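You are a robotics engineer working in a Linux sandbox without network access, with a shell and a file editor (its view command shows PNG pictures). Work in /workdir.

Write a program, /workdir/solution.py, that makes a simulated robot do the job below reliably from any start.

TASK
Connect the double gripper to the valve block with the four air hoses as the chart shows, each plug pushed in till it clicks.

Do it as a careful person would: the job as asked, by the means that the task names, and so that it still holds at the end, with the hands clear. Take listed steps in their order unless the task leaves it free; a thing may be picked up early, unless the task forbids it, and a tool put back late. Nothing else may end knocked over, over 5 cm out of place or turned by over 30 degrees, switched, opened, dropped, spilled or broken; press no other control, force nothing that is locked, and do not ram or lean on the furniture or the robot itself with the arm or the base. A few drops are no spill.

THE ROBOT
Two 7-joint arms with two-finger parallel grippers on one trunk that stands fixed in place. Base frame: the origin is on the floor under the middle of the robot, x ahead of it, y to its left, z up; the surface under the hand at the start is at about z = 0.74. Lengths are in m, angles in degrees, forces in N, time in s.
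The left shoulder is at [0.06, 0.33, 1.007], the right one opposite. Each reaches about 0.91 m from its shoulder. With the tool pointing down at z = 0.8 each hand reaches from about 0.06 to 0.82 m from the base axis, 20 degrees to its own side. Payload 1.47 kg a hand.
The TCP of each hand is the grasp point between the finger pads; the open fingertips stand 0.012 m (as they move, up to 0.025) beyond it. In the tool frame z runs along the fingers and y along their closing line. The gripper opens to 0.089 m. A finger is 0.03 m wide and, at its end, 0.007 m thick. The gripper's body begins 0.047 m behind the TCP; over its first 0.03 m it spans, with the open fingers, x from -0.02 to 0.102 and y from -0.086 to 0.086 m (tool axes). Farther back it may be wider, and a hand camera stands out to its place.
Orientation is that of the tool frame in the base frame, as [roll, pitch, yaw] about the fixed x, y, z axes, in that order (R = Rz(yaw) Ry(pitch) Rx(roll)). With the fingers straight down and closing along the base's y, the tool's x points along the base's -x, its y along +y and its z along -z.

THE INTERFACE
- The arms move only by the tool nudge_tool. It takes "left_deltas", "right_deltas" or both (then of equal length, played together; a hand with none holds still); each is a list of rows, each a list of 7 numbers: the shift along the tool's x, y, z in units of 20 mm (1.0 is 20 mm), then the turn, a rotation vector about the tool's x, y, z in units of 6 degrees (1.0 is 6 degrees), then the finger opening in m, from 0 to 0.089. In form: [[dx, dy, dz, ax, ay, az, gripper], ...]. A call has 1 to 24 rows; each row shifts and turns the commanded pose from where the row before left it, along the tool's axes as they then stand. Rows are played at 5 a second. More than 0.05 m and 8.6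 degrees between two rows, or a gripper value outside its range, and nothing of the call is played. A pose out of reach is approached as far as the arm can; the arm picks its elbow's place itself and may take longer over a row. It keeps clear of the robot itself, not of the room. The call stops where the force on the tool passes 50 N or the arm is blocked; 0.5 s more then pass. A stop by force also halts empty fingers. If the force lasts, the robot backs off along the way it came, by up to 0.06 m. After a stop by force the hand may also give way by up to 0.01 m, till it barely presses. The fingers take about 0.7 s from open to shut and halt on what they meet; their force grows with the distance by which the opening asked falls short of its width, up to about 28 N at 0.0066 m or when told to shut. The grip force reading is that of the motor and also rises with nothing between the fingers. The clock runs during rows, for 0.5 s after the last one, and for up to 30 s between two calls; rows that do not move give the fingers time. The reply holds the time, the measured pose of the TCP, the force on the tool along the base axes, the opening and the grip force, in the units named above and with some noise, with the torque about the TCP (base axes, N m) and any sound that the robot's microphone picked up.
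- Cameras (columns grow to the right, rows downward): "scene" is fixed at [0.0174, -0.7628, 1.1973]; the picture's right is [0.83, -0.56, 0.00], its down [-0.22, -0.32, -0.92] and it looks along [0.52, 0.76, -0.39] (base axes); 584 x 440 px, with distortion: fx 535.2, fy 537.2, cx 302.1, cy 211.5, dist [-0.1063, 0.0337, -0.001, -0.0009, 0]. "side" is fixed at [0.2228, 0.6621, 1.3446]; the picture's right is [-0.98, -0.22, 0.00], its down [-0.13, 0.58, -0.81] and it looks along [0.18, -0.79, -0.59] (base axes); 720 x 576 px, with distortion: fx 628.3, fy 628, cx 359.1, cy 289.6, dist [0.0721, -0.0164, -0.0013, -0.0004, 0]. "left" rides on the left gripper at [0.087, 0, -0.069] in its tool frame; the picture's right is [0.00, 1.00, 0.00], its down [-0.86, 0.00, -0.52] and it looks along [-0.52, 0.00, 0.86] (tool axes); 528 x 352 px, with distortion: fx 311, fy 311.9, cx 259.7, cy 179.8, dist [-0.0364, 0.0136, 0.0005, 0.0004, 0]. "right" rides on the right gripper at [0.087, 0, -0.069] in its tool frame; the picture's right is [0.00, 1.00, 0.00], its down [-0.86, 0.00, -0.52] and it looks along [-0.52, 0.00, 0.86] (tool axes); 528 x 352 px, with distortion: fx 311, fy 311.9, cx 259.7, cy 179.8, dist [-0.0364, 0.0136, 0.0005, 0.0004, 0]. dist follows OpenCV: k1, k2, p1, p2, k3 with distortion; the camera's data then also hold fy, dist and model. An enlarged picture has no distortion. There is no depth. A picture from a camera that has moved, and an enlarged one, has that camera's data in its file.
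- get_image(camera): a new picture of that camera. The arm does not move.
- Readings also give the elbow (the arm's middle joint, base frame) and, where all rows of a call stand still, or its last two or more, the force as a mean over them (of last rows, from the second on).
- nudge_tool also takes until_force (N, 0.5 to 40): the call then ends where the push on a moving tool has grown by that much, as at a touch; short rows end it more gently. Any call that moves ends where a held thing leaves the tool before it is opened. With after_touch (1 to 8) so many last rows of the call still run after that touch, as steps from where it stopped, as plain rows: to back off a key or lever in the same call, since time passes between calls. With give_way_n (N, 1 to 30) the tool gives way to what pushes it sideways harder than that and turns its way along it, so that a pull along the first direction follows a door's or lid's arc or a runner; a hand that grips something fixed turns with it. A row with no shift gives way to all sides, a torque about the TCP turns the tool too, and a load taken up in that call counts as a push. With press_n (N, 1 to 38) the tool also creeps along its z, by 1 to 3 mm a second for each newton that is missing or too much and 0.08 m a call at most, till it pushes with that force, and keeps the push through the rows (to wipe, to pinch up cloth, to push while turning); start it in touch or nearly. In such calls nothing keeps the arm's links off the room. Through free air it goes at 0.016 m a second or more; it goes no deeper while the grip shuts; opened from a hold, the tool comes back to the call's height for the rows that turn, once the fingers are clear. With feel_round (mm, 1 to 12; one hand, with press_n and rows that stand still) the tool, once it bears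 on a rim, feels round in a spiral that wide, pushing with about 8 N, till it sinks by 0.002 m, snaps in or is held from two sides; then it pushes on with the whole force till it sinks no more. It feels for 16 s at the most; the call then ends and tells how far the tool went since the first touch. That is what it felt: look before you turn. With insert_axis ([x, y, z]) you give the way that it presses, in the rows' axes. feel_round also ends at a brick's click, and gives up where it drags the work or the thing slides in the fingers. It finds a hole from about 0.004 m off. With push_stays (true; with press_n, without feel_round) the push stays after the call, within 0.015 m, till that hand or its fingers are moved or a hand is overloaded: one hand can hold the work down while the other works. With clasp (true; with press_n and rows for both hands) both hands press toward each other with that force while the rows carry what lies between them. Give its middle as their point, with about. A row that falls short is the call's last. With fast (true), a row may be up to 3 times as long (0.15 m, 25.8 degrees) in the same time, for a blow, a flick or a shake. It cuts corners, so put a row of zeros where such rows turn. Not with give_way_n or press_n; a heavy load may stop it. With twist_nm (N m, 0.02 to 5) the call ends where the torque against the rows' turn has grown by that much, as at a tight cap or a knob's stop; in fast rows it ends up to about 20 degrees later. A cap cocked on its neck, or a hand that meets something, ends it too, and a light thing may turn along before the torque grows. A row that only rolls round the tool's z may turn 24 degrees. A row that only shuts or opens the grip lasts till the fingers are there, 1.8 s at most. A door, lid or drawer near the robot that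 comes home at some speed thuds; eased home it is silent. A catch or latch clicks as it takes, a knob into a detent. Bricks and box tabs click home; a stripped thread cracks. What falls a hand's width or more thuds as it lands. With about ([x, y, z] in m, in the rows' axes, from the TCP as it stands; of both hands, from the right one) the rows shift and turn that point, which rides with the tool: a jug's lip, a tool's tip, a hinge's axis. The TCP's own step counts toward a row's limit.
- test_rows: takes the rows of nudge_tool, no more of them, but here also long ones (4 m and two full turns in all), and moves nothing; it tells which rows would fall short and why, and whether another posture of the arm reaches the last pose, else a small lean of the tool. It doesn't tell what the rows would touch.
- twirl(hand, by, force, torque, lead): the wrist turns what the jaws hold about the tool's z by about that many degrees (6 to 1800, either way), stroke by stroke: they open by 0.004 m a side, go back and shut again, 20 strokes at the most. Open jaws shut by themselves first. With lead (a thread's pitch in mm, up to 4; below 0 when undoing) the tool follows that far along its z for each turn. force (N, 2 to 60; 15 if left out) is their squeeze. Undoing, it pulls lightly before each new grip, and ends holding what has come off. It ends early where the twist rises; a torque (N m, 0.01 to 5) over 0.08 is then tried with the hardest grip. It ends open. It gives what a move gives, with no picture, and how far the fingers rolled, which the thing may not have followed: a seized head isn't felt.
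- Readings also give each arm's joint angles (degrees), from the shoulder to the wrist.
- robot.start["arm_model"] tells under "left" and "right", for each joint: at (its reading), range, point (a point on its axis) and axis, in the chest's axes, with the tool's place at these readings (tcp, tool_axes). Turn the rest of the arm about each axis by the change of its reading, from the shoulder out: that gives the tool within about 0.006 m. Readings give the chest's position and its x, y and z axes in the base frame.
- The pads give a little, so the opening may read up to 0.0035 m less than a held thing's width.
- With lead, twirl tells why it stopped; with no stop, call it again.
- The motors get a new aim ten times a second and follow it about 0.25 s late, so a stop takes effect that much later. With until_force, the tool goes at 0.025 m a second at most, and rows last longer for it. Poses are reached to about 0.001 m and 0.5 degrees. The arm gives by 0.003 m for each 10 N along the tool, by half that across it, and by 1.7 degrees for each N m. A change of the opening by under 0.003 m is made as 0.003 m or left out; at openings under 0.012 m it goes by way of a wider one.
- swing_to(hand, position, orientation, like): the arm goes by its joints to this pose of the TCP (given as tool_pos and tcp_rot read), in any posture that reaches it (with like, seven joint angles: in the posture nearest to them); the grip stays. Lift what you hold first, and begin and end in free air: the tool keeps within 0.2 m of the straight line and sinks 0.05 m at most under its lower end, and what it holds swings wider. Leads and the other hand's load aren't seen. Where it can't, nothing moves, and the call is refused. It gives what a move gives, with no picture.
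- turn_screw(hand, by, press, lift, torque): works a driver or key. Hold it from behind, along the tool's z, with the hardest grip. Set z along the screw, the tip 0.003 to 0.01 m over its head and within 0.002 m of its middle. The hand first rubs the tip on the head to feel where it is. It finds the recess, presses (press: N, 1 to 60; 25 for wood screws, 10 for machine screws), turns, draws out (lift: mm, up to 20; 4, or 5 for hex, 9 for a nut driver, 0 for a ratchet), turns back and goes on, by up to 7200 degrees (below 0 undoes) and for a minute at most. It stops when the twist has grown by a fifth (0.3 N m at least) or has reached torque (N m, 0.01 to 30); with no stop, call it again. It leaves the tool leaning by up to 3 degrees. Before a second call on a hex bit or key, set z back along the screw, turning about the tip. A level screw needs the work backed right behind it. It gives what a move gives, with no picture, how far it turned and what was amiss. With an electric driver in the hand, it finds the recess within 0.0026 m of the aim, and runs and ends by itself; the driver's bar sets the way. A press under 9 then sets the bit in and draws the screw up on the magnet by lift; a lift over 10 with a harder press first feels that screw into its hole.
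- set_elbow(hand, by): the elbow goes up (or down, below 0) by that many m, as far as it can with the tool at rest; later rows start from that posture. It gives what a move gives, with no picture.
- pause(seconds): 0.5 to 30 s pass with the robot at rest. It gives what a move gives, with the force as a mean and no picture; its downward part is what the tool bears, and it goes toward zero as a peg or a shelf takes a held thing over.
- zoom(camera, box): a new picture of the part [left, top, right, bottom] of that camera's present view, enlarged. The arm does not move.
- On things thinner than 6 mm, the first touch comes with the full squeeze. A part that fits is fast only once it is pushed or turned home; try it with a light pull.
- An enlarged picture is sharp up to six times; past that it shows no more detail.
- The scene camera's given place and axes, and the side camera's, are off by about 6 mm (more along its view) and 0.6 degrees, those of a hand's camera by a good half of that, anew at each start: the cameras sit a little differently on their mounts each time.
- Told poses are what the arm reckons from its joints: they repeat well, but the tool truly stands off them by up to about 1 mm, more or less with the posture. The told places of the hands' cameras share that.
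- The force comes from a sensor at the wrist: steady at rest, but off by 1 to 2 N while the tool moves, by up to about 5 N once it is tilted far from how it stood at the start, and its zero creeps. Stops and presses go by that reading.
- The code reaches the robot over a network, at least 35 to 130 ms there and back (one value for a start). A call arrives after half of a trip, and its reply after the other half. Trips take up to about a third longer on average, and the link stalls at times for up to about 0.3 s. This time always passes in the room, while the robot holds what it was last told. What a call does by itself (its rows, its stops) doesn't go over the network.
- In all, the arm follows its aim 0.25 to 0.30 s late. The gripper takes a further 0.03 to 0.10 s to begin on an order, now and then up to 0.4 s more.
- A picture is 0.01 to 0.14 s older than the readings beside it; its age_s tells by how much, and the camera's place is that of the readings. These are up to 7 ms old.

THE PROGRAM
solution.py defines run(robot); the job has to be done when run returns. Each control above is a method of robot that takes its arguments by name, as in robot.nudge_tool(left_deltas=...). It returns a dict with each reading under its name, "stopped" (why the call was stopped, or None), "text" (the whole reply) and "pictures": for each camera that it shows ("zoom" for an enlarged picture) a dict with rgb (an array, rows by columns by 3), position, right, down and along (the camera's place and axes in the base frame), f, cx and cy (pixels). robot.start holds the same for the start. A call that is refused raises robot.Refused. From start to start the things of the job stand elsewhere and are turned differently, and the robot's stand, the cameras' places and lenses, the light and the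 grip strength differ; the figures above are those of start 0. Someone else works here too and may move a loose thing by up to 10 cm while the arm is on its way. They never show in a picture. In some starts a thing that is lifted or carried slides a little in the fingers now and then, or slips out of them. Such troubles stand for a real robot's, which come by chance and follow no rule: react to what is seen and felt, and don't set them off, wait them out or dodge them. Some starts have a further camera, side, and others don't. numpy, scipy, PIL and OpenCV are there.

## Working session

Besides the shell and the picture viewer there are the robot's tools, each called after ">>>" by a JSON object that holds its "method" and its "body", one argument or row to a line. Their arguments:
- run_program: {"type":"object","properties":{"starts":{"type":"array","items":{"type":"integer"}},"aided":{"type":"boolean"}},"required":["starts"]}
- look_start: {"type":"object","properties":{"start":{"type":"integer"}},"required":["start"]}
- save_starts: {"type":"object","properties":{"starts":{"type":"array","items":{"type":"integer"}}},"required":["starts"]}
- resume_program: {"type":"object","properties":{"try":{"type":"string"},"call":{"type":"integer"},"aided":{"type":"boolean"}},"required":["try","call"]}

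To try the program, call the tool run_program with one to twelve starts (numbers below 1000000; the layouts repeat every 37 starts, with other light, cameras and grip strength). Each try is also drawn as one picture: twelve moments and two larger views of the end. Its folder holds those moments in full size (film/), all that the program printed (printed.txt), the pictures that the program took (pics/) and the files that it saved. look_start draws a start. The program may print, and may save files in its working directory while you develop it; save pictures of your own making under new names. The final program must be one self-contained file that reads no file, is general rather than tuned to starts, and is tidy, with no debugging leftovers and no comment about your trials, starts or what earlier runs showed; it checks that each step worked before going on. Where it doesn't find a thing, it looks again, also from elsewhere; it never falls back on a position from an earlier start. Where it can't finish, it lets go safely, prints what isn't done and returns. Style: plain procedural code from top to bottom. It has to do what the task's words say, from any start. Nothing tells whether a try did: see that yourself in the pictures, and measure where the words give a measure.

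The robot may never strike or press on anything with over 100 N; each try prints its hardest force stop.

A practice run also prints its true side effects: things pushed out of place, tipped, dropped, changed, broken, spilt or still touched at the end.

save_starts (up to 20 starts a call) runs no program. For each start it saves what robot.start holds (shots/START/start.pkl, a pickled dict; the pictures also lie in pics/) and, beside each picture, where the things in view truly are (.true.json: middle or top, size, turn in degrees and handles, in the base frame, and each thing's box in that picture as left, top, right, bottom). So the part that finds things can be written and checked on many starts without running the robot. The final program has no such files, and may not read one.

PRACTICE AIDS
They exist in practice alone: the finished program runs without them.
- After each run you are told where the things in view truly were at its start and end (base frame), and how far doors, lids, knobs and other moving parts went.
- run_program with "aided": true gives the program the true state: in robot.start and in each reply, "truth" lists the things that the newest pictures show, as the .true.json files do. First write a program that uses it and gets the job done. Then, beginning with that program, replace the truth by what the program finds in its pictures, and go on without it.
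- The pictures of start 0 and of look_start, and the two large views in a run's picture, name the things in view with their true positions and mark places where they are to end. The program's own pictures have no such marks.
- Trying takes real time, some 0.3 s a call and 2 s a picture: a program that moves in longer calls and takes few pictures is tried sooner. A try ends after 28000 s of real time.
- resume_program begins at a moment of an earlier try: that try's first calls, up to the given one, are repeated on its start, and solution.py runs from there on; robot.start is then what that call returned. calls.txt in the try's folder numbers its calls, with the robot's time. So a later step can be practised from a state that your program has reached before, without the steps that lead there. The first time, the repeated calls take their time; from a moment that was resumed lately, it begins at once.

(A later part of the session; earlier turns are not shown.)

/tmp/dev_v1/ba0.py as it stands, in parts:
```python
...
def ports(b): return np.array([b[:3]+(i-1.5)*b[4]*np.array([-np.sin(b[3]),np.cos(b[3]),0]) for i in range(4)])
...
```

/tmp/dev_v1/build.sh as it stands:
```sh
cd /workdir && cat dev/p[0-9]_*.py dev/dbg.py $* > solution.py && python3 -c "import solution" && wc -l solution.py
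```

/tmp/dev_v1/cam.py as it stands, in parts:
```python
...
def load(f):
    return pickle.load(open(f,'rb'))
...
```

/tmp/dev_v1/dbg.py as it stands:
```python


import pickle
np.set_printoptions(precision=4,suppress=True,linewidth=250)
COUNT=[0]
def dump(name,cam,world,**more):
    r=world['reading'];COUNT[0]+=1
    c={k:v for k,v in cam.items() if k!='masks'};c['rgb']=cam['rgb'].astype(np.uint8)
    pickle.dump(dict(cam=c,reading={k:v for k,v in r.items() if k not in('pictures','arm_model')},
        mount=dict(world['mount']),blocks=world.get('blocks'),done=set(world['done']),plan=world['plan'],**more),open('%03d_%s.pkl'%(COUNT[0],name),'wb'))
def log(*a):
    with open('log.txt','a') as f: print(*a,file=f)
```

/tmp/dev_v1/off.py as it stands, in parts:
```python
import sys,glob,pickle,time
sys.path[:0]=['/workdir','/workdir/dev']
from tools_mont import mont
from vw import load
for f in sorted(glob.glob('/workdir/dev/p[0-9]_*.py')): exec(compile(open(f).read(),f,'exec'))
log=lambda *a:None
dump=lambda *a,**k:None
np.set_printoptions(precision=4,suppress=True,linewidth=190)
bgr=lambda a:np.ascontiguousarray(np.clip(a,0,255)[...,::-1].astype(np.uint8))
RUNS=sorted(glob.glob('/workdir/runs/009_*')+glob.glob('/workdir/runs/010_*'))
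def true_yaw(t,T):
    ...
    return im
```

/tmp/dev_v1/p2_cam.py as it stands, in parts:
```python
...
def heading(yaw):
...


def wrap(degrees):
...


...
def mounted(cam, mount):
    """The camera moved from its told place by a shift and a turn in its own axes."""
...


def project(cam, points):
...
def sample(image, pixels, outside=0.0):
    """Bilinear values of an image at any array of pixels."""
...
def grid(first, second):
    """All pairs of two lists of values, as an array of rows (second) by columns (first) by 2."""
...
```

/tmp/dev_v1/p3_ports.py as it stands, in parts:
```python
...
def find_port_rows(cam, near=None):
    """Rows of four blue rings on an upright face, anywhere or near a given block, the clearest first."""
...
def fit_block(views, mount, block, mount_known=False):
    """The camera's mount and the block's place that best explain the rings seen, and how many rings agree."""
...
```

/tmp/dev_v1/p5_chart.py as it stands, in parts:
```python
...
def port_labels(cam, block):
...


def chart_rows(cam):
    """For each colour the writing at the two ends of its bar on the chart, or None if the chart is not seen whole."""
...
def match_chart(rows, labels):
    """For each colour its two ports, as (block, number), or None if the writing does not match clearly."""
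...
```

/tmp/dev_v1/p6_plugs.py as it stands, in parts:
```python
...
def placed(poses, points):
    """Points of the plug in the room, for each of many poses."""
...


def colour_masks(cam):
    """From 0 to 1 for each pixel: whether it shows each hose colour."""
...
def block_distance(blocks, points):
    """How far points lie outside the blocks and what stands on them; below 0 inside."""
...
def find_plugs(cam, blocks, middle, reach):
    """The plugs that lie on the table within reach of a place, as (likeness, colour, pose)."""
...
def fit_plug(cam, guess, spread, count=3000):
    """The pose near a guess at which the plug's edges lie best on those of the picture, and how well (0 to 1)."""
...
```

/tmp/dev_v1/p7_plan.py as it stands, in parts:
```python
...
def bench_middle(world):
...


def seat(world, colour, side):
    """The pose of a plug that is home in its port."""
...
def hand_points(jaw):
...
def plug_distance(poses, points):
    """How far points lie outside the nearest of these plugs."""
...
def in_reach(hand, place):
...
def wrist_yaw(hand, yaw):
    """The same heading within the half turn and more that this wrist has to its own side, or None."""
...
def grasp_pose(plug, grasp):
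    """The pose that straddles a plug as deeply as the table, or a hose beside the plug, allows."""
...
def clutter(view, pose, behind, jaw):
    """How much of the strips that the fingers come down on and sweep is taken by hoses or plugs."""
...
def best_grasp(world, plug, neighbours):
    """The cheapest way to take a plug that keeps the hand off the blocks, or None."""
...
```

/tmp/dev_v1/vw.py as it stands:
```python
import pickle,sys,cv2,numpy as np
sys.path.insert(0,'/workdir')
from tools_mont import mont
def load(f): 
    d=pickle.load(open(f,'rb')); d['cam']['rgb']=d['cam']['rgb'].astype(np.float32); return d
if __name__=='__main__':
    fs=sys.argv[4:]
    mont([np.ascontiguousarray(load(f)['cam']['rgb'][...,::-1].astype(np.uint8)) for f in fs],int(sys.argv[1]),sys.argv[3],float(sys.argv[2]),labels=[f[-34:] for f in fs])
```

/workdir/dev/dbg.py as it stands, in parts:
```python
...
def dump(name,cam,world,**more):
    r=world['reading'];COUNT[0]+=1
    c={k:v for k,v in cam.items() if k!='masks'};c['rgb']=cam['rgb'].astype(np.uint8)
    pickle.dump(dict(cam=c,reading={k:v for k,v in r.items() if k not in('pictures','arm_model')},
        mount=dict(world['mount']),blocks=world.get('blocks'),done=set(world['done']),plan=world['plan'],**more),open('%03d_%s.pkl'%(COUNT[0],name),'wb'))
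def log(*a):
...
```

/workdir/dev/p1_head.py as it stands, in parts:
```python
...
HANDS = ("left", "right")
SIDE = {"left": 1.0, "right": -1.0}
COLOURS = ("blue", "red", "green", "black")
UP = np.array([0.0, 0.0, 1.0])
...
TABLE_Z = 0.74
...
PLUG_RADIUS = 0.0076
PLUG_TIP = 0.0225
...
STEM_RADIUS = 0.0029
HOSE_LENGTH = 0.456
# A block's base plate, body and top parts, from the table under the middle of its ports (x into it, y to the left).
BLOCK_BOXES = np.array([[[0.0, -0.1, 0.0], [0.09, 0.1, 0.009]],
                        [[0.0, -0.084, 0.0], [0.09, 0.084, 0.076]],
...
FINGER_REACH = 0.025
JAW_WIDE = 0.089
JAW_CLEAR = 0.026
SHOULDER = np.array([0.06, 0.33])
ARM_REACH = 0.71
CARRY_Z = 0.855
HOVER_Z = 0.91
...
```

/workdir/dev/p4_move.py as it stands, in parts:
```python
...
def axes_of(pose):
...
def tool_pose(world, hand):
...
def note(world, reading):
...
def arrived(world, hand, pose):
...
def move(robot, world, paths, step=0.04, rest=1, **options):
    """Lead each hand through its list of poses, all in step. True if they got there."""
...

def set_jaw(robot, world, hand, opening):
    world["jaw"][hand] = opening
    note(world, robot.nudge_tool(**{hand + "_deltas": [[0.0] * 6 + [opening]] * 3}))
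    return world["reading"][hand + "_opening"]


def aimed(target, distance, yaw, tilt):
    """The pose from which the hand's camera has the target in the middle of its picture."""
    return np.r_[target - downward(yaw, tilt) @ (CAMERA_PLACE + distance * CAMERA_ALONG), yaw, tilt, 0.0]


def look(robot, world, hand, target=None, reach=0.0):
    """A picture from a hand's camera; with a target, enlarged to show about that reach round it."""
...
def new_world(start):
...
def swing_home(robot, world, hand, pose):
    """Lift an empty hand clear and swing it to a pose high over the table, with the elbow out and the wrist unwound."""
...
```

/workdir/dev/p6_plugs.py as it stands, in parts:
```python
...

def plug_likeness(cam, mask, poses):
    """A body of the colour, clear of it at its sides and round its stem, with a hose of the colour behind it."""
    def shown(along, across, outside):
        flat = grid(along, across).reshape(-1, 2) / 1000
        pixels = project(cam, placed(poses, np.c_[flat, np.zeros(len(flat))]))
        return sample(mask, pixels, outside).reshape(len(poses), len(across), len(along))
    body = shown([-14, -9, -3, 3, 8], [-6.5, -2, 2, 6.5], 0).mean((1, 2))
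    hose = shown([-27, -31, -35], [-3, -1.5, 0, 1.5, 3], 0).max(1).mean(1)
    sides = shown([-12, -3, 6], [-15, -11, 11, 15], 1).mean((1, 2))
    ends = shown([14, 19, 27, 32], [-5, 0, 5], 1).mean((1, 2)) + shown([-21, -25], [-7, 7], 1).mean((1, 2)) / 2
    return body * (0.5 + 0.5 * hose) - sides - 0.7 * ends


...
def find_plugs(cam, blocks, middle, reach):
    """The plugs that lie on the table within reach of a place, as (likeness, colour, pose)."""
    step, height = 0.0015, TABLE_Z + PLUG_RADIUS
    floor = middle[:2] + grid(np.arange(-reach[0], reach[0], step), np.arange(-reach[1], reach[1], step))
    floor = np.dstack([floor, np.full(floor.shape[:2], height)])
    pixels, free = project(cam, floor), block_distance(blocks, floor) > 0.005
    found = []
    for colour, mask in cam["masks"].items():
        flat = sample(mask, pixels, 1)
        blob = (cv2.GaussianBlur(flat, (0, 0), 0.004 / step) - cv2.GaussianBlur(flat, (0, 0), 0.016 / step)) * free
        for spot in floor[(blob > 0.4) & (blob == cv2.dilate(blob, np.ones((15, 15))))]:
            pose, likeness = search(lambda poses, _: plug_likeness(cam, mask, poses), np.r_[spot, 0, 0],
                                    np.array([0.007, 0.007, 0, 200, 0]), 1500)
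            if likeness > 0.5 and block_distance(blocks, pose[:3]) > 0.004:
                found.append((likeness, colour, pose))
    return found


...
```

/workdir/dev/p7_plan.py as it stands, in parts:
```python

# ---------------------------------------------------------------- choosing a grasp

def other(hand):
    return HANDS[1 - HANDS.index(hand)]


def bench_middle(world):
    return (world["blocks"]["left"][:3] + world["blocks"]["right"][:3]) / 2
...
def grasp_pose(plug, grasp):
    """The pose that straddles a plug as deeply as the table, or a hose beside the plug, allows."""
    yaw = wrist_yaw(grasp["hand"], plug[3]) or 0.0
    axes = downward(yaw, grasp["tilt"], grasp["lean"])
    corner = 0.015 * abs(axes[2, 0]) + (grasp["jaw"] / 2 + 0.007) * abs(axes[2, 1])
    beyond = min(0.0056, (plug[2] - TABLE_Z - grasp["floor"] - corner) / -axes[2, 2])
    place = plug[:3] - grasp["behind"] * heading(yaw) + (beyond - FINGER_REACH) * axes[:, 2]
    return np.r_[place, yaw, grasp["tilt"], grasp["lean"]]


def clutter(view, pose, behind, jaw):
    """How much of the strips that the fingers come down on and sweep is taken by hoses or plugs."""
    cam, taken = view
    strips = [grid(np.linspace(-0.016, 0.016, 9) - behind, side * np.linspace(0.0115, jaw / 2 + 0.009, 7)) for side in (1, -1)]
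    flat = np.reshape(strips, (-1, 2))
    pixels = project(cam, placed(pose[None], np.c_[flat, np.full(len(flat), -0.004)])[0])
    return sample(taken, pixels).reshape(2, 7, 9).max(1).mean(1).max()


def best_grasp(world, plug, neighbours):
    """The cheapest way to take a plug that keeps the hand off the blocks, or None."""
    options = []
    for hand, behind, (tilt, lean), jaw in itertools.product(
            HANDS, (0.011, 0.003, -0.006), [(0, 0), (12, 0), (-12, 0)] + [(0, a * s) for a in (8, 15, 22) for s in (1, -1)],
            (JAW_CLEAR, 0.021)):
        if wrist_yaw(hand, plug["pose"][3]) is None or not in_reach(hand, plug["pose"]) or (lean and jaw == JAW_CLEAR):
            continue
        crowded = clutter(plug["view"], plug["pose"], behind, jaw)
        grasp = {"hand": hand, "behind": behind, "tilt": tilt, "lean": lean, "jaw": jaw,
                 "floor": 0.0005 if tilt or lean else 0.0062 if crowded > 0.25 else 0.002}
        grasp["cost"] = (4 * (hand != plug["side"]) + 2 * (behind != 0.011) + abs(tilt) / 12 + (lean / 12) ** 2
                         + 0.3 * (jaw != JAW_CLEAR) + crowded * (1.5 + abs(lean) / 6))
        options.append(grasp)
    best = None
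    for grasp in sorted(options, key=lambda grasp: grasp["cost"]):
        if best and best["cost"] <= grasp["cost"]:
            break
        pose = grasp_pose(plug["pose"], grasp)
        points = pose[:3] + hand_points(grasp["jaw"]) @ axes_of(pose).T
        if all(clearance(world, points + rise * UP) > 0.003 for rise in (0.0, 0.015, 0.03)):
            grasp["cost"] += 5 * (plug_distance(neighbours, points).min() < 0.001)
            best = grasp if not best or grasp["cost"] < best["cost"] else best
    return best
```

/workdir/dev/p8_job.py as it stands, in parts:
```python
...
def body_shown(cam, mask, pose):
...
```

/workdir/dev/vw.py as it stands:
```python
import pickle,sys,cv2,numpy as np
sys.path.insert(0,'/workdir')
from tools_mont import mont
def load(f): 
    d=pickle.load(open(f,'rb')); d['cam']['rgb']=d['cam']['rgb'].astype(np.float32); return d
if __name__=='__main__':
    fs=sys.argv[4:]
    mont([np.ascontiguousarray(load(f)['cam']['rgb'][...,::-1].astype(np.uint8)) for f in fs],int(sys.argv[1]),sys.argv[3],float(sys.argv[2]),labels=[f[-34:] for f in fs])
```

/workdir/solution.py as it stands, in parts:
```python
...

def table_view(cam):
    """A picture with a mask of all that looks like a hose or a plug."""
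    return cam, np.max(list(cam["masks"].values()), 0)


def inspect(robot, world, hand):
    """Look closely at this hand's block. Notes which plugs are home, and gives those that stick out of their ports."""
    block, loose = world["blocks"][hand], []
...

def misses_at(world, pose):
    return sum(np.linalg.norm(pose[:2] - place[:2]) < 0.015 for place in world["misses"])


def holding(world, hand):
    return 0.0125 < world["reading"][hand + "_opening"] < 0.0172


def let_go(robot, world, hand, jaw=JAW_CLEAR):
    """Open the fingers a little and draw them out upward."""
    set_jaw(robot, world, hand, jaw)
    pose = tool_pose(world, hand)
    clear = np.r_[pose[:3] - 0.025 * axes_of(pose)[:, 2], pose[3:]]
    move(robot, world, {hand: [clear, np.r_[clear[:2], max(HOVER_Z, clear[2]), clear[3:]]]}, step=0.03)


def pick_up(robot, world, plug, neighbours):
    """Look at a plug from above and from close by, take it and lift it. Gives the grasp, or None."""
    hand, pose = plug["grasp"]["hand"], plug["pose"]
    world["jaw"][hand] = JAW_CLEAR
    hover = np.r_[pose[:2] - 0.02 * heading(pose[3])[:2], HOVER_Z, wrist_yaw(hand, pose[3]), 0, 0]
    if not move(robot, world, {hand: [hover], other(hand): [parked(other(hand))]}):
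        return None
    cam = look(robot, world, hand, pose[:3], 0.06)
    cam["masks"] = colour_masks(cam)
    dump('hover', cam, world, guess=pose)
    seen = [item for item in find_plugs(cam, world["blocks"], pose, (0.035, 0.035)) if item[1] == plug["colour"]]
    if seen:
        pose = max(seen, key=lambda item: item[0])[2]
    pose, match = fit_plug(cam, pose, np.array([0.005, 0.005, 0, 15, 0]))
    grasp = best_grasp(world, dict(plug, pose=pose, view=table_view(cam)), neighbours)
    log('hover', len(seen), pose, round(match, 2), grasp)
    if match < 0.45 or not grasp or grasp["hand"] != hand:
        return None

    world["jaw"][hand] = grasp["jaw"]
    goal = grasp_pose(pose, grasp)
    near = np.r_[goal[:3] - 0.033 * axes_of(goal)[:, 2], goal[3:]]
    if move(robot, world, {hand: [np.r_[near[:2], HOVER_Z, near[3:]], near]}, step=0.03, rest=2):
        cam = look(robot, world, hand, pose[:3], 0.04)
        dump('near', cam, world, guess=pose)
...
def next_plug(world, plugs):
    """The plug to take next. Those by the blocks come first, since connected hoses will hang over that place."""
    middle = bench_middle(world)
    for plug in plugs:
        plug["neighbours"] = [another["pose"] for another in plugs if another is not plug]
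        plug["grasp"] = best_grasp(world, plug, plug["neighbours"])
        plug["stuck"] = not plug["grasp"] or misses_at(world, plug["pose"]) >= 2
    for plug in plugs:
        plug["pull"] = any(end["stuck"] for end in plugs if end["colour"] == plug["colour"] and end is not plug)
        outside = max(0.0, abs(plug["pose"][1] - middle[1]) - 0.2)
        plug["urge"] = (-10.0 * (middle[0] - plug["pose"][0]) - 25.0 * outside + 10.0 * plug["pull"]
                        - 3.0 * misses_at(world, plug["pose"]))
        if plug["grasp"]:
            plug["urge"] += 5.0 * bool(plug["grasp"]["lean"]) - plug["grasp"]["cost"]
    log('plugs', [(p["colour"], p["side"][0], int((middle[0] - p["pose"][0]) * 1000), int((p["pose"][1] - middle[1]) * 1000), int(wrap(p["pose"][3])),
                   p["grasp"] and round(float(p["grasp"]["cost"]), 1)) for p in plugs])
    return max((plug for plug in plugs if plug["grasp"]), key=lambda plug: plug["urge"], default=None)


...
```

View /tmp/a.png

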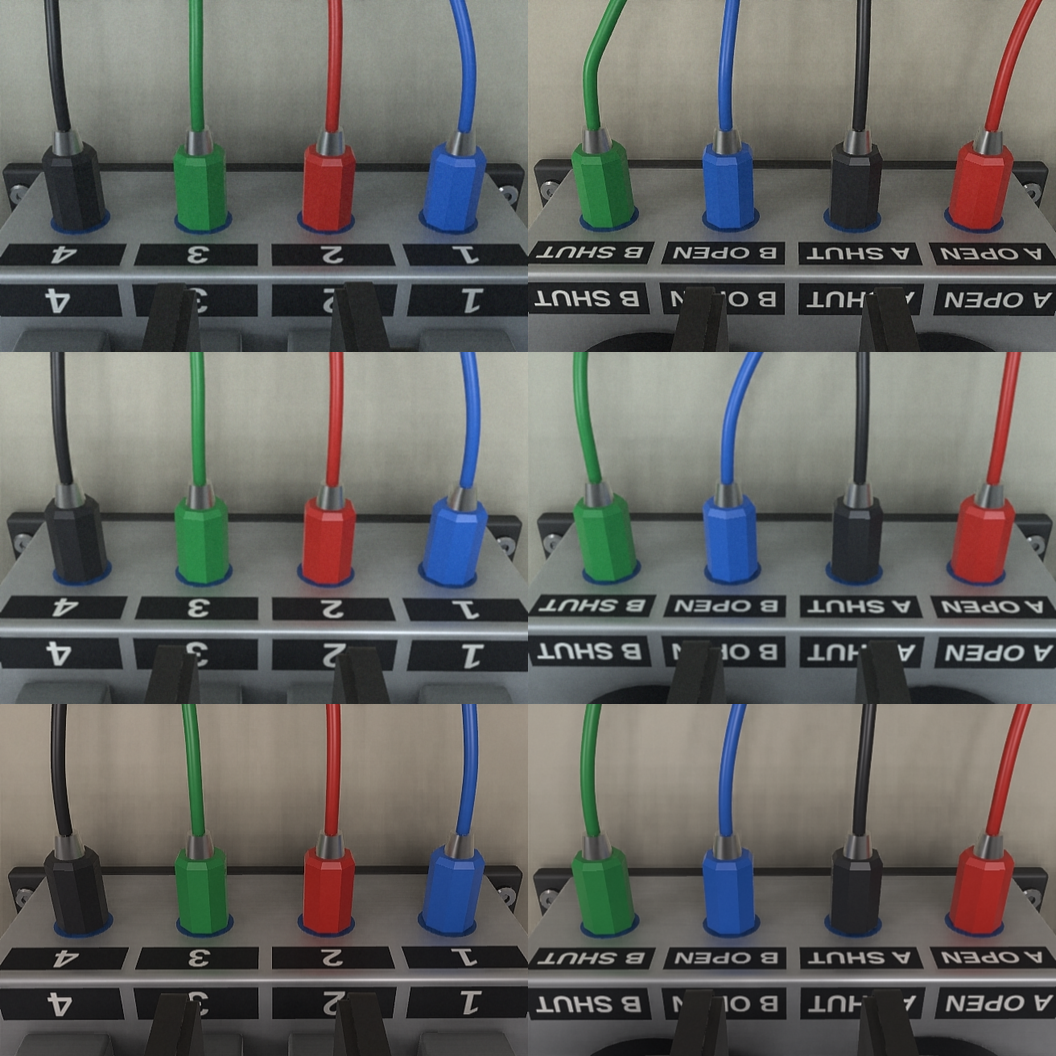

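```bash
cd /workdir; python3 - <<'E'
exec(open('/workdir/dev/off.py').read())
R={True:[],False:[]}
for s in (5,1,36,9):
    ever=set()
    for f in sorted(glob.glob(f'runs/013_start{s}/*_inspect.pkl')):
        d=pickle.load(open(f,'rb'));cam=d['cam'];cam['rgb']=cam['rgb'].astype(np.float32);hand=d['hand'];ever|=d['done']
        masks=colour_masks(cam);inward=heading(d['blocks'][hand][3])
        for c in COLOURS:
            home=seat(d,c,hand)
            pose,match=fit_plug(cam,np.r_[home[:3]-0.006*inward,home[3:]],np.array([0.009,0.001,0,0,0]),600)
            R[(c,hand) in ever].append((match,body_shown(cam,masks[c],pose),(home[:3]-pose[:3])@inward*1000))
for k in R: a=np.array(R[k]);print(k,len(a),a.min(0),a.max(0),a.mean(0))
E
cat runs/013_start*/log.txt | grep -E "^(hover|near|held)" | awk '{print $1}' | sort | uniq -c; cat runs/013_start{36,9}/log.txt | grep -E "^(== |!|pushed|lay|pull)" | cut -c1-100
```

```text
True 80 [ 0.4131  0.5219 -0.2432] [0.5716 1.     1.2148] [0.4853 0.938  0.3501]
False 48 [ 0.3397  0.     -2.2877] [ 0.4749  0.0678 -0.6176] [ 0.4077  0.0113 -1.4987]
     34 held
     83 hover
     35 near
== take 41.1 blue left False
pushed [ 6.845  -0.5714  1.253   0.0809 -9.5744  1.7911] ['snap'] [-2.4, 0.3, 1.2] [' [0.0156, -0.00
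== take 82.6 green left False
pushed [ 3.2433 -0.3464  0.6146 -0.0743 -5.8556  2.3963] ['snap'] [0.1, -0.2, -0.3] [' [0.0126, -0.0
== take 121.8 green right False
lay [   0.5328   -0.4086    0.767  -103.7935    0.        0.    ]
== take 152.5 red right False
pushed [ 2.5916  1.1407  1.6549 -0.4556 -5.9085 -1.1987] ['snap'] [0.0, -0.3, -0.9] ['h: [0.0123, 0.
== take 192.6 black left False
pushed [ 3.6841 -0.1611  0.681   0.0952 -6.5736  2.2941] ['snap'] [-1.2, 0.1, -0.2] [': [0.013, -0.0
== take 232.7 black right False
pushed [  6.3141   0.6278   2.3813  -0.0081 -10.048   -1.0958] ['snap'] [-0.9, -0.1, -1.4] [': [0.01
== take 272.7 blue right False
pushed [ 4.3976  0.7367  1.3782  0.0867 -9.3315 -0.7939] ['snap'] [-4.0, -0.7, 0.9] [': [0.0138, 0.0
== take 312.9 green right False
pushed [ 4.4153  0.5961  1.7163  0.1906 -9.0835 -0.9947] ['snap'] [-0.7, -0.1, -0.8] [': [0.0136, 0.
== take 353.2 red left False
pushed [ 3.4527 -0.0743  0.9602 -0.0397 -6.4429  1.4967] ['snap'] [0.0, 0.0, -1.0] ['uch: [0.0126, 0
== take 44.1 blue left False
pushed [ 6.5564 -0.5619  5.6124 -0.0005 -9.8427  1.6894] ['snap'] [-1.0, 0.8, 0.2] [' [0.0164, -0.00
== take 92.4 green right False
pushed [ 6.1018  0.845   2.5266 -0.1185 -8.2144 -0.5964] ['snap'] [-1.0, 0.5, -0.7] ['h: [0.0141, 0.
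== take 134.3 blue right False
pushed [ 3.772   0.4219 -0.2031 -0.049  -5.2539 -0.6991] ['snap'] [-1.1, 0.2, -0.5] ['h: [0.0117, 0.
== take 176.9 green left False
pushed [ 5.8401 -0.1529  1.538   0.0493 -9.7185  2.4885] ['snap'] [-1.2, 1.4, -0.5] [' [0.0142, -0.0
== take 218.7 black right False
pushed [ 3.6413  1.2068  0.1891 -0.0411 -5.3074 -0.7988] ['snap'] [-1.3, 0.1, -0.6] [': [0.0125, 0.0
== take 263.8 red left False
pushed [ 6.3569 -0.7965  1.5785  0.0285 -9.6311  2.1845] ['snap'] [-1.7, 1.0, -0.2] [' [0.0148, -0.0
== take 306.6 red right False
pushed [ 4.966   0.4845 -0.4666 -0.1355 -5.2644 -0.7985] ['snap'] [-0.4, 0.6, -0.8] [': [0.0121, 0.0
== take 348.8 black left False
pushed [ 4.9867 -0.8774  0.9944  0.3147 -7.8612  1.9924] ['snap'] [0.2, 0.8, -1.7] [': [0.013, -0.00
```

```bash
cd /workdir; cat > dev/p8_job.py <<'E'


# ---------------------------------------------------------------- finding the ports, the chart and the plugs

def find_blocks(robot, world):
    """Look over the table until two rows of ports are seen."""
    for x, y, tilt in ((0.40, -0.03, 8), (0.48, -0.12, 12), (0.34, 0.06, 15), (0.52, 0.06, 0)):
        for hand in HANDS:
            swing_home(robot, world, hand, np.r_[x, y + SIDE[hand] * 0.17, 1.05, 0, tilt, 0])
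        rows = [row for hand in HANDS for row in find_port_rows(look(robot, world, hand))]
        rows = [block for score, block in sorted(rows, key=lambda row: -row[0]) if score > 0.045]
        apart = [block for block in rows if np.linalg.norm(block[:2] - rows[0][:2]) > 0.17]
        if apart:
            world["blocks"] = dict(zip(HANDS, sorted([rows[0], apart[0]], key=lambda block: -block[1])))
            return True
    return False


def measure_block(robot, world, hand):
    """Measure this hand's block and camera against each other. Gives the port labels, or None if the rings disagree."""
    block, mount, views = world["blocks"][hand], np.zeros(6), []
    for distance, yaw, tilt in ((0.3, 0, 15), (0.21, 0, 38), (0.22, 45, 8), (0.19, 0, 0)):
        go_alone(robot, world, hand, aimed(block[:3], distance, block[3] + SIDE[hand] * yaw, tilt))
        views.append(look(robot, world, hand))
        if len(views) == 1:
            block = find_port_rows(views[0], block)[0][1]
        mount, block, agreeing = fit_block(views, mount, block)
        if len(views) == 2:
            label_view = look(robot, world, hand, block[:3] + 0.01 * UP, 0.06)
    labels = port_labels(mounted(label_view, mount), block)
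    # Seen with the tool upright, as when plugging in, what is left of the camera's error cancels out.
    _, block, upright = fit_block(views[-1:], mount, block, mount_known=True)
    log('block', hand, block, mount * 1000, agreeing, upright)
    if agreeing < 11 or upright < 3:
        return None
    world["blocks"][hand], world["mount"][hand] = block, mount
    return labels


def read_chart(robot, world, labels):
    """Look at the chart behind the blocks until its writing matches the labels of the ports."""
    for hand, aside, distance in (("right", -0.03, 0.42), ("right", -0.13, 0.45), ("left", 0.08, 0.45), ("left", 0, 0.5)):
        go_alone(robot, world, hand, aimed(bench_middle(world) + [0.25, aside, 0.15], distance, 0, 25))
        rows = chart_rows(look(robot, world, hand))
        world["plan"] = rows and match_chart(rows, labels)
        log('chart', world["plan"])
        if world["plan"]:
            return True
    return False


def learn_bench(robot, world):
    for _ in range(3):
        if find_blocks(robot, world):
            labels = {hand: measure_block(robot, world, hand) for hand in HANDS}
            if all(labels.values()) and read_chart(robot, world, labels):
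                return True
    return False


def inspect(robot, world, hand):
    """Look closely at this hand's block. Strikes out plugs that are not home, and gives those that stick in a port."""
    block, sticking = world["blocks"][hand], []
    inward = heading(block[3])
    if not go_alone(robot, world, hand, aimed(block[:3], 0.2, block[3], 0)):
        return sticking
    cam = look(robot, world, hand, block[:3] - 0.015 * inward, 0.055)
    dump('inspect', cam, world, hand=hand)
    flat = grid(np.linspace(-0.014, 0.008, 12), np.linspace(-0.006, 0.006, 7)).reshape(-1, 2)
    for colour, mask in colour_masks(cam).items():
        home = seat(world, colour, hand)
        poses = home - np.outer(np.arange(0.0, 0.0141, 0.001), np.r_[inward, 0, 0])
        shown = sample(mask, project(cam, placed(poses, np.c_[flat, np.zeros(len(flat))]))).mean(1)
        pose, match = fit_plug(cam, poses[np.argmax(shown)], np.array([0.004, 0.001, 0, 0, 0]), 600)
        if shown.max() > 0.2 or (colour, hand) in world["done"]: log('inspect', colour, hand, 'by colour %d short %.1f match %.2f shown %.2f' % (np.argmax(shown), (home[:3] - pose[:3]) @ inward * 1000, match, shown.max()), (colour, hand) in world["done"])
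        if shown.max() < 0.3 or (home[:3] - pose[:3]) @ inward > 0.0022:
            world["done"].discard((colour, hand))
        if shown.max() > 0.5 and (colour, hand) not in world["done"]:
            sticking.append(in_port(colour, hand, pose))
    return sticking


def survey(robot, world, attempt):
    """Look at the whole table, from other places with each attempt, and give the plugs that lie loose on it."""
    middle = bench_middle(world)
    back, aside, tilt = ((0.19, 0.19, -10), (0.12, 0.3, -5), (0.27, 0.27, -10), (0.25, 0.15, 5))[attempt % 4]
    for hand in sorted(HANDS, key=lambda hand: tool_pose(world, hand)[2]):
        swing_home(robot, world, hand, np.r_[middle[0] - back, middle[1] + SIDE[hand] * aside, 1.1, 0, tilt, 0])
    set_jaws(robot, world, {hand: JAW_WIDE for hand in HANDS})
    found, plugs = [], []
    for hand in HANDS:
        cam = world["views"][hand] = table_view(look(robot, world, hand))
        dump('over_' + hand, cam, world)
        found += find_plugs(cam, world["blocks"], middle - [0.135, 0, 0], (0.21, 0.5))
    found.sort(key=lambda plug: 0.1 * misses_at(world, plug["pose"]) - plug["likeness"])
    for colour in COLOURS:
        sides = [side for side in HANDS if (colour, side) not in world["done"]]
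        taken, ends = [seat(world, colour, side) for side in HANDS if side not in sides], []
        for plug in found:
            pixels = project(plug["view"], [pose[:3] for pose in [plug["pose"], *taken]])
            if plug["colour"] == colour and len(taken) < 2 and all(np.linalg.norm(pixels[1:] - pixels[0], axis=1) > 10):
                taken.append(plug["pose"])
                ends.append(plug)
        if len(ends) == 1 and len(sides) == 2:
            sides = ["left" if heading(ends[0]["pose"][3])[1] > 0 else "right"]
        for plug, side in zip(sorted(ends, key=lambda plug: -plug["pose"][1]), sides):
            plugs.append(dict(plug, side=side, far=next((pose for pose in taken if pose is not plug["pose"]), None)))
    return plugs


# ---------------------------------------------------------------- handling a plug

def holding(world, hand):
    return 0.0125 < world["reading"][hand + "_opening"] < 0.0172


def let_go(robot, world, hand, jaw=JAW_CLEAR):
    """Open the fingers a little and draw them out upward."""
    set_jaws(robot, world, {hand: jaw})
    pose = tool_pose(world, hand)
    clear = np.r_[pose[:3] - 0.025 * axes_of(pose)[:, 2], pose[3:]]
    move(robot, world, {hand: [clear, np.r_[clear[:2], max(HOVER_Z, clear[2]), clear[3:]]]}, step=0.03)


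def hover_over(robot, world, plug):
    """Find a plug again from right above it and choose the grasp anew. True if the hand can take it from here."""
    hand, pose = plug["grasp"]["hand"], plug["pose"]
    world["jaw"][hand] = JAW_CLEAR
    hover = np.r_[pose[:2] - 0.02 * heading(pose[3])[:2], HOVER_Z, wrist_yaw(hand, pose[3]), 0, 0]
    if not go_alone(robot, world, hand, hover):
        return False
    cam = table_view(look(robot, world, hand, pose[:3], 0.06))
    dump('hover', cam, world, guess=pose)
    seen = [item for item in find_plugs(cam, world["blocks"], pose, (0.035, 0.035)) if item["colour"] == plug["colour"]]
    if seen:
        pose = max(seen, key=lambda item: item["likeness"])["pose"]
    pose, match = fit_plug(cam, pose, np.array([0.005, 0.005, 0, 15, 0]))
    grasp = best_grasp(world, dict(plug, pose=pose, view=cam))
    log('hover', [round(float(i["likeness"]), 2) for i in seen], pose, round(match, 2), grasp and {k: v if k == 'hand' else round(float(v), 4) for k, v in grasp.items()})
    if match < (0.35 if seen else 0.5) or not grasp or grasp["hand"] != hand:
        return False
    plug.update(pose=pose, grasp=grasp)
    return True


def take(robot, world, plug):
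    """Measure a plug from close by, grip it and lift it off the table or draw it from its port. True if it is held."""
    grasp, pose = plug["grasp"], plug["pose"]
    hand, goal = grasp["hand"], grasp_pose(pose, grasp)
    world["jaw"][hand] = grasp["jaw"]
    near = np.r_[goal[:3] - 0.033 * axes_of(goal)[:, 2], goal[3:]]
    if (go_alone(robot, world, hand, np.r_[near[:2], HOVER_Z, near[3:]])
            and move(robot, world, {hand: [near]}, step=0.03, rest=2)):
        cam = look(robot, world, hand, pose[:3], 0.04)
        dump('near', cam, world, guess=pose)
        pose, match = fit_plug(cam, pose + [0, 0, 0.003, 0, 0], np.array([0.008, 0.008, 0.006, 10, 10]))
        log('near', pose, round(match, 2))
        if pose[2] < LYING_Z + 0.003:
            pose, match = fit_plug(cam, np.r_[pose[:2], LYING_Z, pose[3], 0], np.array([0.004, 0.004, 0, 4, 0]))
        goal = grasp_pose(pose, grasp)
        if match > 0.42 and abs(goal[3] - near[3]) < 20:
            move(robot, world, {hand: [np.r_[goal[:3] - 0.018 * axes_of(goal)[:, 2], goal[3:]]]}, step=0.01)
            move(robot, world, {hand: [goal]}, step=0.004, until_force=10)
            log('down', tool_pose(world, hand) - goal, world["reading"][hand + "_wrist_force"], world["reading"]["stopped"])
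            set_jaws(robot, world, {hand: 0.0})
            log('grip', world["reading"][hand + "_opening"], world["reading"][hand + "_grip_force"])
            way = -heading(goal[3]) if plug.get("in_port") else UP
            if holding(world, hand):
                move(robot, world, {hand: [goal + np.r_[0.03 * way, 0, 0, 0]]}, step=0.006)
                if holding(world, hand):
                    return True
    let_go(robot, world, hand, grasp["jaw"])
    return False


def carry(robot, world, hand, goal):
    """Rise away from the blocks, giving the hose slack, and go over a pose. True if the plug is still held."""
    pose = tool_pose(world, hand)
    high = np.r_[pose[:2] - 0.03 * heading(pose[3])[:2], CARRY_Z, pose[3], 0, 0]
    high[0] = min(high[0], bench_middle(world)[0] - 0.06)
    moved = move(robot, world, {hand: [high, np.r_[goal[:2], CARRY_Z, goal[3:]]]}, step=0.025)
    log('carry', moved, world["reading"]["stopped"], world["reading"][hand + "_opening"], world["reading"][hand + "_wrist_force"], world["heard"], np.round(world["reading"][hand + "_joint angles"]))
    return moved and holding(world, hand)


def held_plug(robot, world, hand):
    """Where the plug is in the room, or None if it is not seen between the fingers."""
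    pose = tool_pose(world, hand)
    cam = look(robot, world, hand, pose[:3] + axes_of(pose) @ [-0.014, 0, 0.018], 0.03)
    guess = np.r_[pose[:3] + axes_of(pose) @ [-GRIP_BEHIND, 0, GRIP_ABOVE], pose[3], pose[4]]
    plug, match = fit_plug(cam, guess, np.array([0.012, 0.003, 0.01, 1, 28]), 9000)
    dump('held', cam, world, fit=plug)
    log('held', (plug - guess) * [1000, 1000, 1000, 1, 1], round(match, 2))
    return plug if match > 0.47 else None


def lined_up(world, hand, held, home, rise):
    """The tool's pose with the held plug home, its stem rising a little against the wrist's give; or None."""
    pose = tool_pose(world, hand)
    tip = (placed(held[None], np.array([[PLUG_TIP, 0, 0]]))[0, 0] - pose[:3]) @ axes_of(pose)
    for spare in (0.0, 2.0, 4.0):
        goal = np.r_[home[:4], pose[4] - held[4] + rise + spare, 0.0]
        goal[:3] += PLUG_TIP * heading(home[3]) - axes_of(goal) @ tip
        gap = block_distance(world["blocks"], goal[:3] + hand_points(2 * PLUG_RADIUS) @ axes_of(goal).T).min()
        log('gap %.1f tilt %.1f' % (gap * 1000, goal[4]), tip * 1000)
        if gap > 0.001 and abs(goal[4]) < 20:
            return goal
    return None


def plug_in(robot, world, hand, plug):
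    """Line the held plug up with its port and push until it clicks."""
    home = seat(world, plug["colour"], hand)
    inward = heading(home[3])
    ready = np.r_[home[:3] - 0.047 * inward + GRIP_ABOVE * UP, home[3], 0, 0]
    if not carry(robot, world, hand, ready):
        return False
    for rise, force in ((3.5, 27), (5.0, 30), (2.0, 34), (3.5, 34)):
        if not move(robot, world, {hand: [ready]}, step=0.015, rest=2) or not holding(world, hand):
            return False
        held = held_plug(robot, world, hand)
        goal = None if held is None else lined_up(world, hand, held, home, rise)
        if goal is None:
            return False
        for before in (0.022, 0.017):
            move(robot, world, {hand: [np.r_[goal[:3] - before * inward, goal[3:]]]}, step=0.004, rest=2)
        log('lined', (tool_pose(world, hand) - goal) * [1000, 1000, 1000, 1, 1, 1], world["reading"][hand + "_wrist_force"], world["reading"][hand + "_opening"])
        if not holding(world, hand):
            return False
        world["heard"].clear()
        note(world, robot.nudge_tool(**{hand + "_deltas": [[0.0] * 7] * 8}, press_n=force, feel_round=5,
                                     insert_axis=[*map(float, inward @ axes_of(goal))]))
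        log('pushed', (tool_pose(world, hand) - goal) * [1000, 1000, 1000, 1, 1, 1], world["heard"], world["reading"][hand + "_wrist_force"], [line[-26:] for line in world["reading"]["text"].splitlines() if "first touch" in line], str(world["reading"]["stopped"])[30:75])
        if any("snap" in sound or "click" in sound for sound in world["heard"]):
            world["done"].add((plug["colour"], hand))
            let_go(robot, world, hand)
            return True
        pose = tool_pose(world, hand)
        move(robot, world, {hand: [np.r_[pose[:3] - 0.022 * inward, pose[3:]]]}, step=0.004)
    return False


def lay_down(robot, world, hand, plug):
    spot = free_spot(world, plug, hand)
    log('lay', spot)
    if world["reading"][hand + "_opening"] > 0.002 and carry(robot, world, hand, spot):
        move(robot, world, {hand: [spot + [0, 0, 0.02, 0, 0, 0]]}, step=0.02)
        move(robot, world, {hand: [spot]}, step=0.004, until_force=3)
    let_go(robot, world, hand)


def pull_clear(robot, world, hand, plug):
    """Draw the hose's far end out of its tight place by pulling this end toward the robot and aside."""
    middle, side = bench_middle(world), SIDE[plug["side"]]
    far = np.r_[middle - [0.05, 0.2 * side, 0], 0, 0] if plug["far"] is None else plug["far"]
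    x = max(0.26, middle[0] - 0.36)
    y = far[1] + side * np.sqrt((HOSE_LENGTH + 0.19) ** 2 - (far[0] - x) ** 2)
    y = np.clip(y, SIDE[hand] * 0.2 - 0.42, SIDE[hand] * 0.2 + 0.42)
    yaw = np.degrees(np.arctan2(y - far[1], x - far[0]))
    log('pull', x, y, yaw)
    carry(robot, world, hand, np.r_[x, y, CARRY_Z, wrist_yaw(hand, yaw) or 0.0, 0, 0])
    plug["far"] = far + 0.14 * np.r_[heading(yaw), 0, 0]


# ---------------------------------------------------------------- the job

def connect_hoses(robot, world):
    """Plug in one end after another, until a close look shows all eight home or nothing more succeeds."""
    setbacks, doubted = 0, []
    for _ in range(45):
        sticking = [plug for hand in doubted for plug in inspect(robot, world, hand)]
        if len(world["done"]) == 8 or setbacks > 13:
            return
        plug = sticking[0] if sticking and setbacks % 3 < 2 else next_plug(world, survey(robot, world, setbacks), setbacks)
        setbacks, doubted = setbacks + 1, HANDS
        if plug is None:
            continue
        log('== take', world["reading"]["time"], plug["colour"], plug["side"], plug["pull"], plug.get("in_port"))
        if not (plug.get("in_port") or hover_over(robot, world, plug)) or not take(robot, world, plug):
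            world["misses"].append(plug["pose"])
            continue
        hand, grasp = plug["grasp"]["hand"], plug["grasp"]
        world["done"].discard((plug["colour"], plug["side"]))
        fit_to_push = hand == plug["side"] and grasp["behind"] == GRIP_BEHIND and grasp["tilt"] >= 0
        if plug["pull"]:
            pull_clear(robot, world, hand, plug)
        elif fit_to_push and plug_in(robot, world, hand, plug):
            setbacks, doubted = 0, [hand, other(hand)] if len(world["done"]) == 8 else [hand]
            continue
        lay_down(robot, world, hand, plug)


def run(robot):
    world = new_world(robot.start)
    try:
        if learn_bench(robot, world):
            connect_hoses(robot, world)
        else:
            print("The ports and the chart could not be made out.")
    except robot.Refused as refusal:
        print("The robot refused a move:", refusal)
    for hand in sorted(HANDS, key=lambda hand: tool_pose(world, hand)[2]):
        if world["jaw"][hand] == 0.0:
            let_go(robot, world, hand)
        swing_home(robot, world, hand, parked(hand))
    missing = [f"the {colour} hose at the {side} block" for colour in COLOURS for side in HANDS
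               if (colour, side) not in world["done"]]
    print("Not connected: " + ", ".join(missing) + "." if missing else "All four hoses are connected.")
E
python3 - <<'E'
s=open('/workdir/dev/p1_head.py').read()
s=s.replace('HOSE_LENGTH = 0.456\n','HOSE_LENGTH = 0.456\nLYING_Z = TABLE_Z + PLUG_RADIUS\n').replace('JAW_CLEAR = 0.026\n','JAW_CLEAR = 0.026\nGRIP_BEHIND = 0.011\nGRIP_ABOVE = 0.0194\n')
open('/workdir/dev/p1_head.py','w').write(s)

s=open('/workdir/dev/p4_move.py').read()
a=s.index('def set_jaw');b=s.index('def aimed')
s=s[:a]+'''def set_jaws(robot, world, openings):
    world["jaw"].update(openings)
    note(world, robot.nudge_tool(**{hand + "_deltas": [[0.0] * 6 + [jaw]] * 3 for hand, jaw in openings.items()}))


def other(hand):
    return HANDS[1 - HANDS.index(hand)]


def parked(hand):
    return np.r_[0.33, SIDE[hand] * 0.46, 1.08, 0.0, 0.0, 0.0]


'''+s[b:]
s+='''

def go_alone(robot, world, hand, pose):
    """Bring an empty hand to a pose above the hoses, with the other hand out of its way. True if it got there."""
    idle = other(hand)
    if not arrived(world, idle, parked(idle)):
        swing_home(robot, world, idle, parked(idle))
    if move(robot, world, {hand: [pose]}):
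        return True
    return swing_home(robot, world, hand, np.r_[pose[:2], 1.05, pose[3], 0, 0]) and move(robot, world, {hand: [pose]})
'''
open('/workdir/dev/p4_move.py','w').write(s)

s=open('/workdir/dev/p6_plugs.py').read()
s=s.replace('''def plug_likeness''','''def table_view(cam):
    """A picture with its colour masks, and with a mask of all that looks like a hose or a plug."""
    masks = colour_masks(cam)
    return dict(cam, masks=masks, taken=np.max(list(masks.values()), 0))


def plug_likeness''')
s=s.replace('''place, as (likeness, colour, pose)."""
    step, height = 0.0015, TABLE_Z + PLUG_RADIUS''','''place."""
    step = 0.0015''').replace('np.full(floor.shape[:2], height)','np.full(floor.shape[:2], LYING_Z)')
s=s.replace('found.append((likeness, colour, pose))','found.append({"likeness": likeness, "colour": colour, "pose": pose, "view": cam})')
open('/workdir/dev/p6_plugs.py','w').write(s)

s=open('/workdir/dev/p7_plan.py').read()
s=s.replace('''def other(hand):
    return HANDS[1 - HANDS.index(hand)]


''','').replace('choosing a grasp','choosing what to take, and how')
s=s.replace('def clutter(view, pose','def clutter(cam, pose').replace('    cam, taken = view\n','').replace('sample(taken, pixels)','sample(cam["taken"], pixels)')
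s=s.replace('def best_grasp(world, plug, neighbours)','def best_grasp(world, plug)').replace('plug_distance(neighbours,','plug_distance(plug["neighbours"],')
s=s.replace('(0.011, 0.003, -0.006)','(GRIP_BEHIND, 0.003, -0.006)').replace('behind != 0.011','behind != GRIP_BEHIND')
s=s.replace('beyond = min(0.0056,','beyond = min(FINGER_REACH - GRIP_ABOVE,')
s+='''

def misses_at(world, pose):
    return sum(np.linalg.norm(pose[:2] - place[:2]) < 0.015 for place in world["misses"])


def in_port(colour, side, pose):
    """A plug that is to be taken out of its port."""
    grasp = {"hand": side, "behind": GRIP_BEHIND, "tilt": 0, "lean": 0, "jaw": JAW_CLEAR, "floor": 0.0}
    return {"colour": colour, "side": side, "pose": pose, "grasp": grasp, "far": None, "pull": False, "in_port": True}


def next_plug(world, plugs, setbacks):
    """The plug to take next. Those by the blocks come first, since connected hoses will hang over that place.

    An end that cannot be taken, or is not to be seen, is drawn clear by the other end of its hose.
    """
    middle = bench_middle(world)
    for plug in plugs:
        plug["neighbours"] = [another["pose"] for another in plugs if another is not plug]
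        plug["grasp"] = best_grasp(world, plug)
        plug["stuck"] = not plug["grasp"] or misses_at(world, plug["pose"]) >= 2
    for plug in plugs:
        plug["pull"] = (any(end["stuck"] for end in plugs if end["colour"] == plug["colour"] and end is not plug)
                        or (plug["far"] is None and setbacks >= 3))
        outside = max(0.0, abs(plug["pose"][1] - middle[1]) - 0.2)
        plug["urge"] = (-10.0 * (middle[0] - plug["pose"][0]) - 25.0 * outside + 10.0 * plug["pull"]
                        - 3.0 * misses_at(world, plug["pose"]) - 30.0 * (plug["far"] is None))
        if plug["grasp"]:
            plug["urge"] += 5.0 * bool(plug["grasp"]["lean"]) - plug["grasp"]["cost"]
    log('plugs', [(p["colour"], p["side"][0], int((middle[0] - p["pose"][0]) * 1000), int((p["pose"][1] - middle[1]) * 1000), int(wrap(p["pose"][3])), round(float(p["likeness"]), 2), p["grasp"] and round(float(p["grasp"]["cost"]), 1)) for p in plugs])
    if setbacks % 5 == 4 and all(plug["stuck"] for plug in plugs):
        for colour, side in sorted(world["done"]):
            if (colour, other(side)) not in world["done"]:
                far = next((plug["pose"] for plug in plugs if plug["colour"] == colour), None)
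                return dict(in_port(colour, side, seat(world, colour, side)), far=far, pull=True)
    return max((plug for plug in plugs if plug["grasp"]), key=lambda plug: plug["urge"], default=None)


def free_spot(world, plug, hand):
    """The pose that lays a plug on a bare place near the hand, within its hose's reach and turned to its own side."""
    middle, here, side = bench_middle(world), tool_pose(world, hand), SIDE[plug["side"]]
    far = middle if plug["far"] is None else plug["far"][:3]
    square = np.dstack([grid(*[np.linspace(-0.03, 0.03, 21)] * 2), np.zeros((21, 21))])
    spots = []
    for back, aside in itertools.product(np.arange(0.11, 0.271, 0.02), np.arange(-0.34, 0.341, 0.02)):
        place = np.r_[middle[0] - back, middle[1] + aside, LYING_Z]
        away = place - far
        yaw = side * 90 + np.clip(wrap(np.degrees(np.arctan2(away[1], away[0])) - side * 90), -60, 60)
        cam = world["views"]["left" if aside > 0 else "right"]
        cost = (np.linalg.norm(place[:2] - here[:2]) + 3 * sample(cam["taken"], project(cam, place + square), 1).mean()
                + 10 * max(0, np.linalg.norm(away) - HOSE_LENGTH)
                + 10 * (not in_reach(hand, place) or not in_reach(plug["side"], place)))
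        yaw = wrist_yaw(hand, yaw) or SIDE[hand] * 275.0
        spots.append((cost, np.r_[place - GRIP_BEHIND * heading(yaw) + GRIP_ABOVE * UP, yaw, 0, 0]))
    return min(spots, key=lambda spot: spot[0])[1]
'''
open('/workdir/dev/p7_plan.py','w').write(s)
s=open('/workdir/dev/dbg.py').read()
s=s.replace("if k!='masks'","if k not in('masks','taken')")
s+='''
def resumed(robot,pkl):
    d=pickle.load(open(pkl,'rb'))
    start=dict(robot.get_image(camera='left'));start['pictures']=dict(start['pictures'],right=robot.get_image(camera='right')['pictures']['right'])
    world=new_world(start)
    for k in('mount','blocks','done','plan'): world[k]=d[k]
    return world
'''
open('/workdir/dev/dbg.py','w').write(s)
E
cat > dev/e9.py <<'E'

def run(robot):
    world = new_world(robot.start)
    learn_bench(robot, world)
    connect_hoses(robot, world)
    log('#### FIRST DONE', world['reading']['time'])
    for hand in HANDS:
        for colour,out in zip(COLOURS,(0.004,0.007,0.010,0.013) if hand=='left' else (0.013,0.009,0.003,0.005)):
            home=seat(world,colour,hand);goal=grasp_pose(home,in_port(colour,hand,home)['grasp'])
            world['jaw'][hand]=JAW_CLEAR
            go_alone(robot,world,hand,np.r_[goal[:2],HOVER_Z,goal[3:]]);move(robot,world,{hand:[goal]},step=0.015)
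            set_jaws(robot,world,{hand:0.0});world['heard'].clear()
            move(robot,world,{hand:[goal-np.r_[out*heading(home[3]),0,0,0]]},step=0.002)
            log('## pulled',colour,hand,out,world['heard'],world['reading'][hand+'_wrist_force'],tool_pose(world,hand)-goal)
            let_go(robot,world,hand)
    for hand in HANDS:
        inspect(robot,world,hand)
        r=robot.get_image(camera=hand)
        log('## truth',[(t['name'][:5],np.round(t['centre'],4).tolist()) for t in r['truth'] if 'plug' in t['name']] if isinstance(r['truth'],list) else str(r['truth'])[:900])
    connect_hoses(robot, world)
    print(world['done'])
E
sed -i 's/    setbacks, doubted = 0, \[\]$/    setbacks, doubted = 0, HANDS/' dev/p8_job.py; sh dev/build.sh dev/e9.py
```

```text
1038 solution.py
```

>>> {"method": "run_program", "body": {
  "starts": [16],
  "aided": true
}}

```text
start 16: the program ran to its end; ended at 1204 s after 637 calls; force stops 0; side effects: none; picture: runs/014_start16/film.png
truly, at the start (base frame, m): blue air hose middle [0.486, -0.126, 0.743]; blue hose plug middle [0.505, 0.12, 0.748], turned -169.0 degrees; blue hose plug middle [0.456, -0.374, 0.748], turned 175.0 degrees; red air hose middle [0.291, -0.041, 0.743]; red hose plug middle [0.304, 0.209, 0.748], turned 177.0 degrees; red hose plug middle [0.278, -0.292, 0.748], turned 177.0 degrees; green air hose middle [0.516, 0.011, 0.743]; green hose plug middle [0.525, 0.258, 0.748], turned 178.0 degrees; green hose plug middle [0.432, -0.213, 0.748], turned 137.0 degrees; black air hose middle [0.501, 0.062, 0.745]; black hose plug middle [0.46, 0.309, 0.748], turned -174.0 degrees; black hose plug middle [0.509, -0.183, 0.748], turned 166.0 degrees; hose chart middle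 [0.785, -0.05, 0.873], turned -91.0 degrees
truly, at the end (base frame, m): blue air hose middle [0.442, -0.059, 0.756]; blue hose plug middle [0.531, 0.12, 0.785], turned -86.0 degrees; blue hose plug middle [0.516, -0.201, 0.751], turned -89.0 degrees; red air hose middle [0.406, -0.006, 0.763]; red hose plug middle [0.531, 0.08, 0.785], turned 90.0 degrees; red hose plug middle [0.531, -0.1, 0.785], turned -90.0 degrees; green air hose middle [0.446, -0.058, 0.759]; green hose plug middle [0.531, 0.04, 0.785], turned 90.0 degrees; green hose plug middle [0.531, -0.22, 0.785], turned 90.0 degrees; black air hose middle [0.409, -0.018, 0.758]; black hose plug middle [0.461, 0.003, 0.75], turned 98.0 degrees; black hose plug middle [0.53, -0.14, 0.785], turned -89.0 degrees; hose chart middle [0.785, -0.05, 0.873], turned -91.0 degrees; steel pulley middle [0.42, 0.485, 0.749], turned -90.0 degrees; brown sample box lid flap middle [0.44, 0.575, 0.741], turned to 0.0 degrees (shut 90.0, open 0.0); blue spacer middle [0.51, 0.485, 0.749], turned -90.0 degrees
truly, parts that move: brown sample box lid flap turns from 90 (shut) to 0 (open) degrees: 0 at the start, 0 to 0 on the way, 0 at the end; brown sample box right lid wing turns from 90 (shut) to 0 (open) degrees: 0 at the start, 0 to 0 on the way, 0 at the end; brown sample box lid turns from 90 (shut) to 0 (open) degrees: 0 at the start, 0 to 0 on the way, 0 at the end
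{('red', 'right'), ('green', 'left'), ('red', 'left'), ('black', 'right'), ('blue', 'left'), ('green', 'right')}
```

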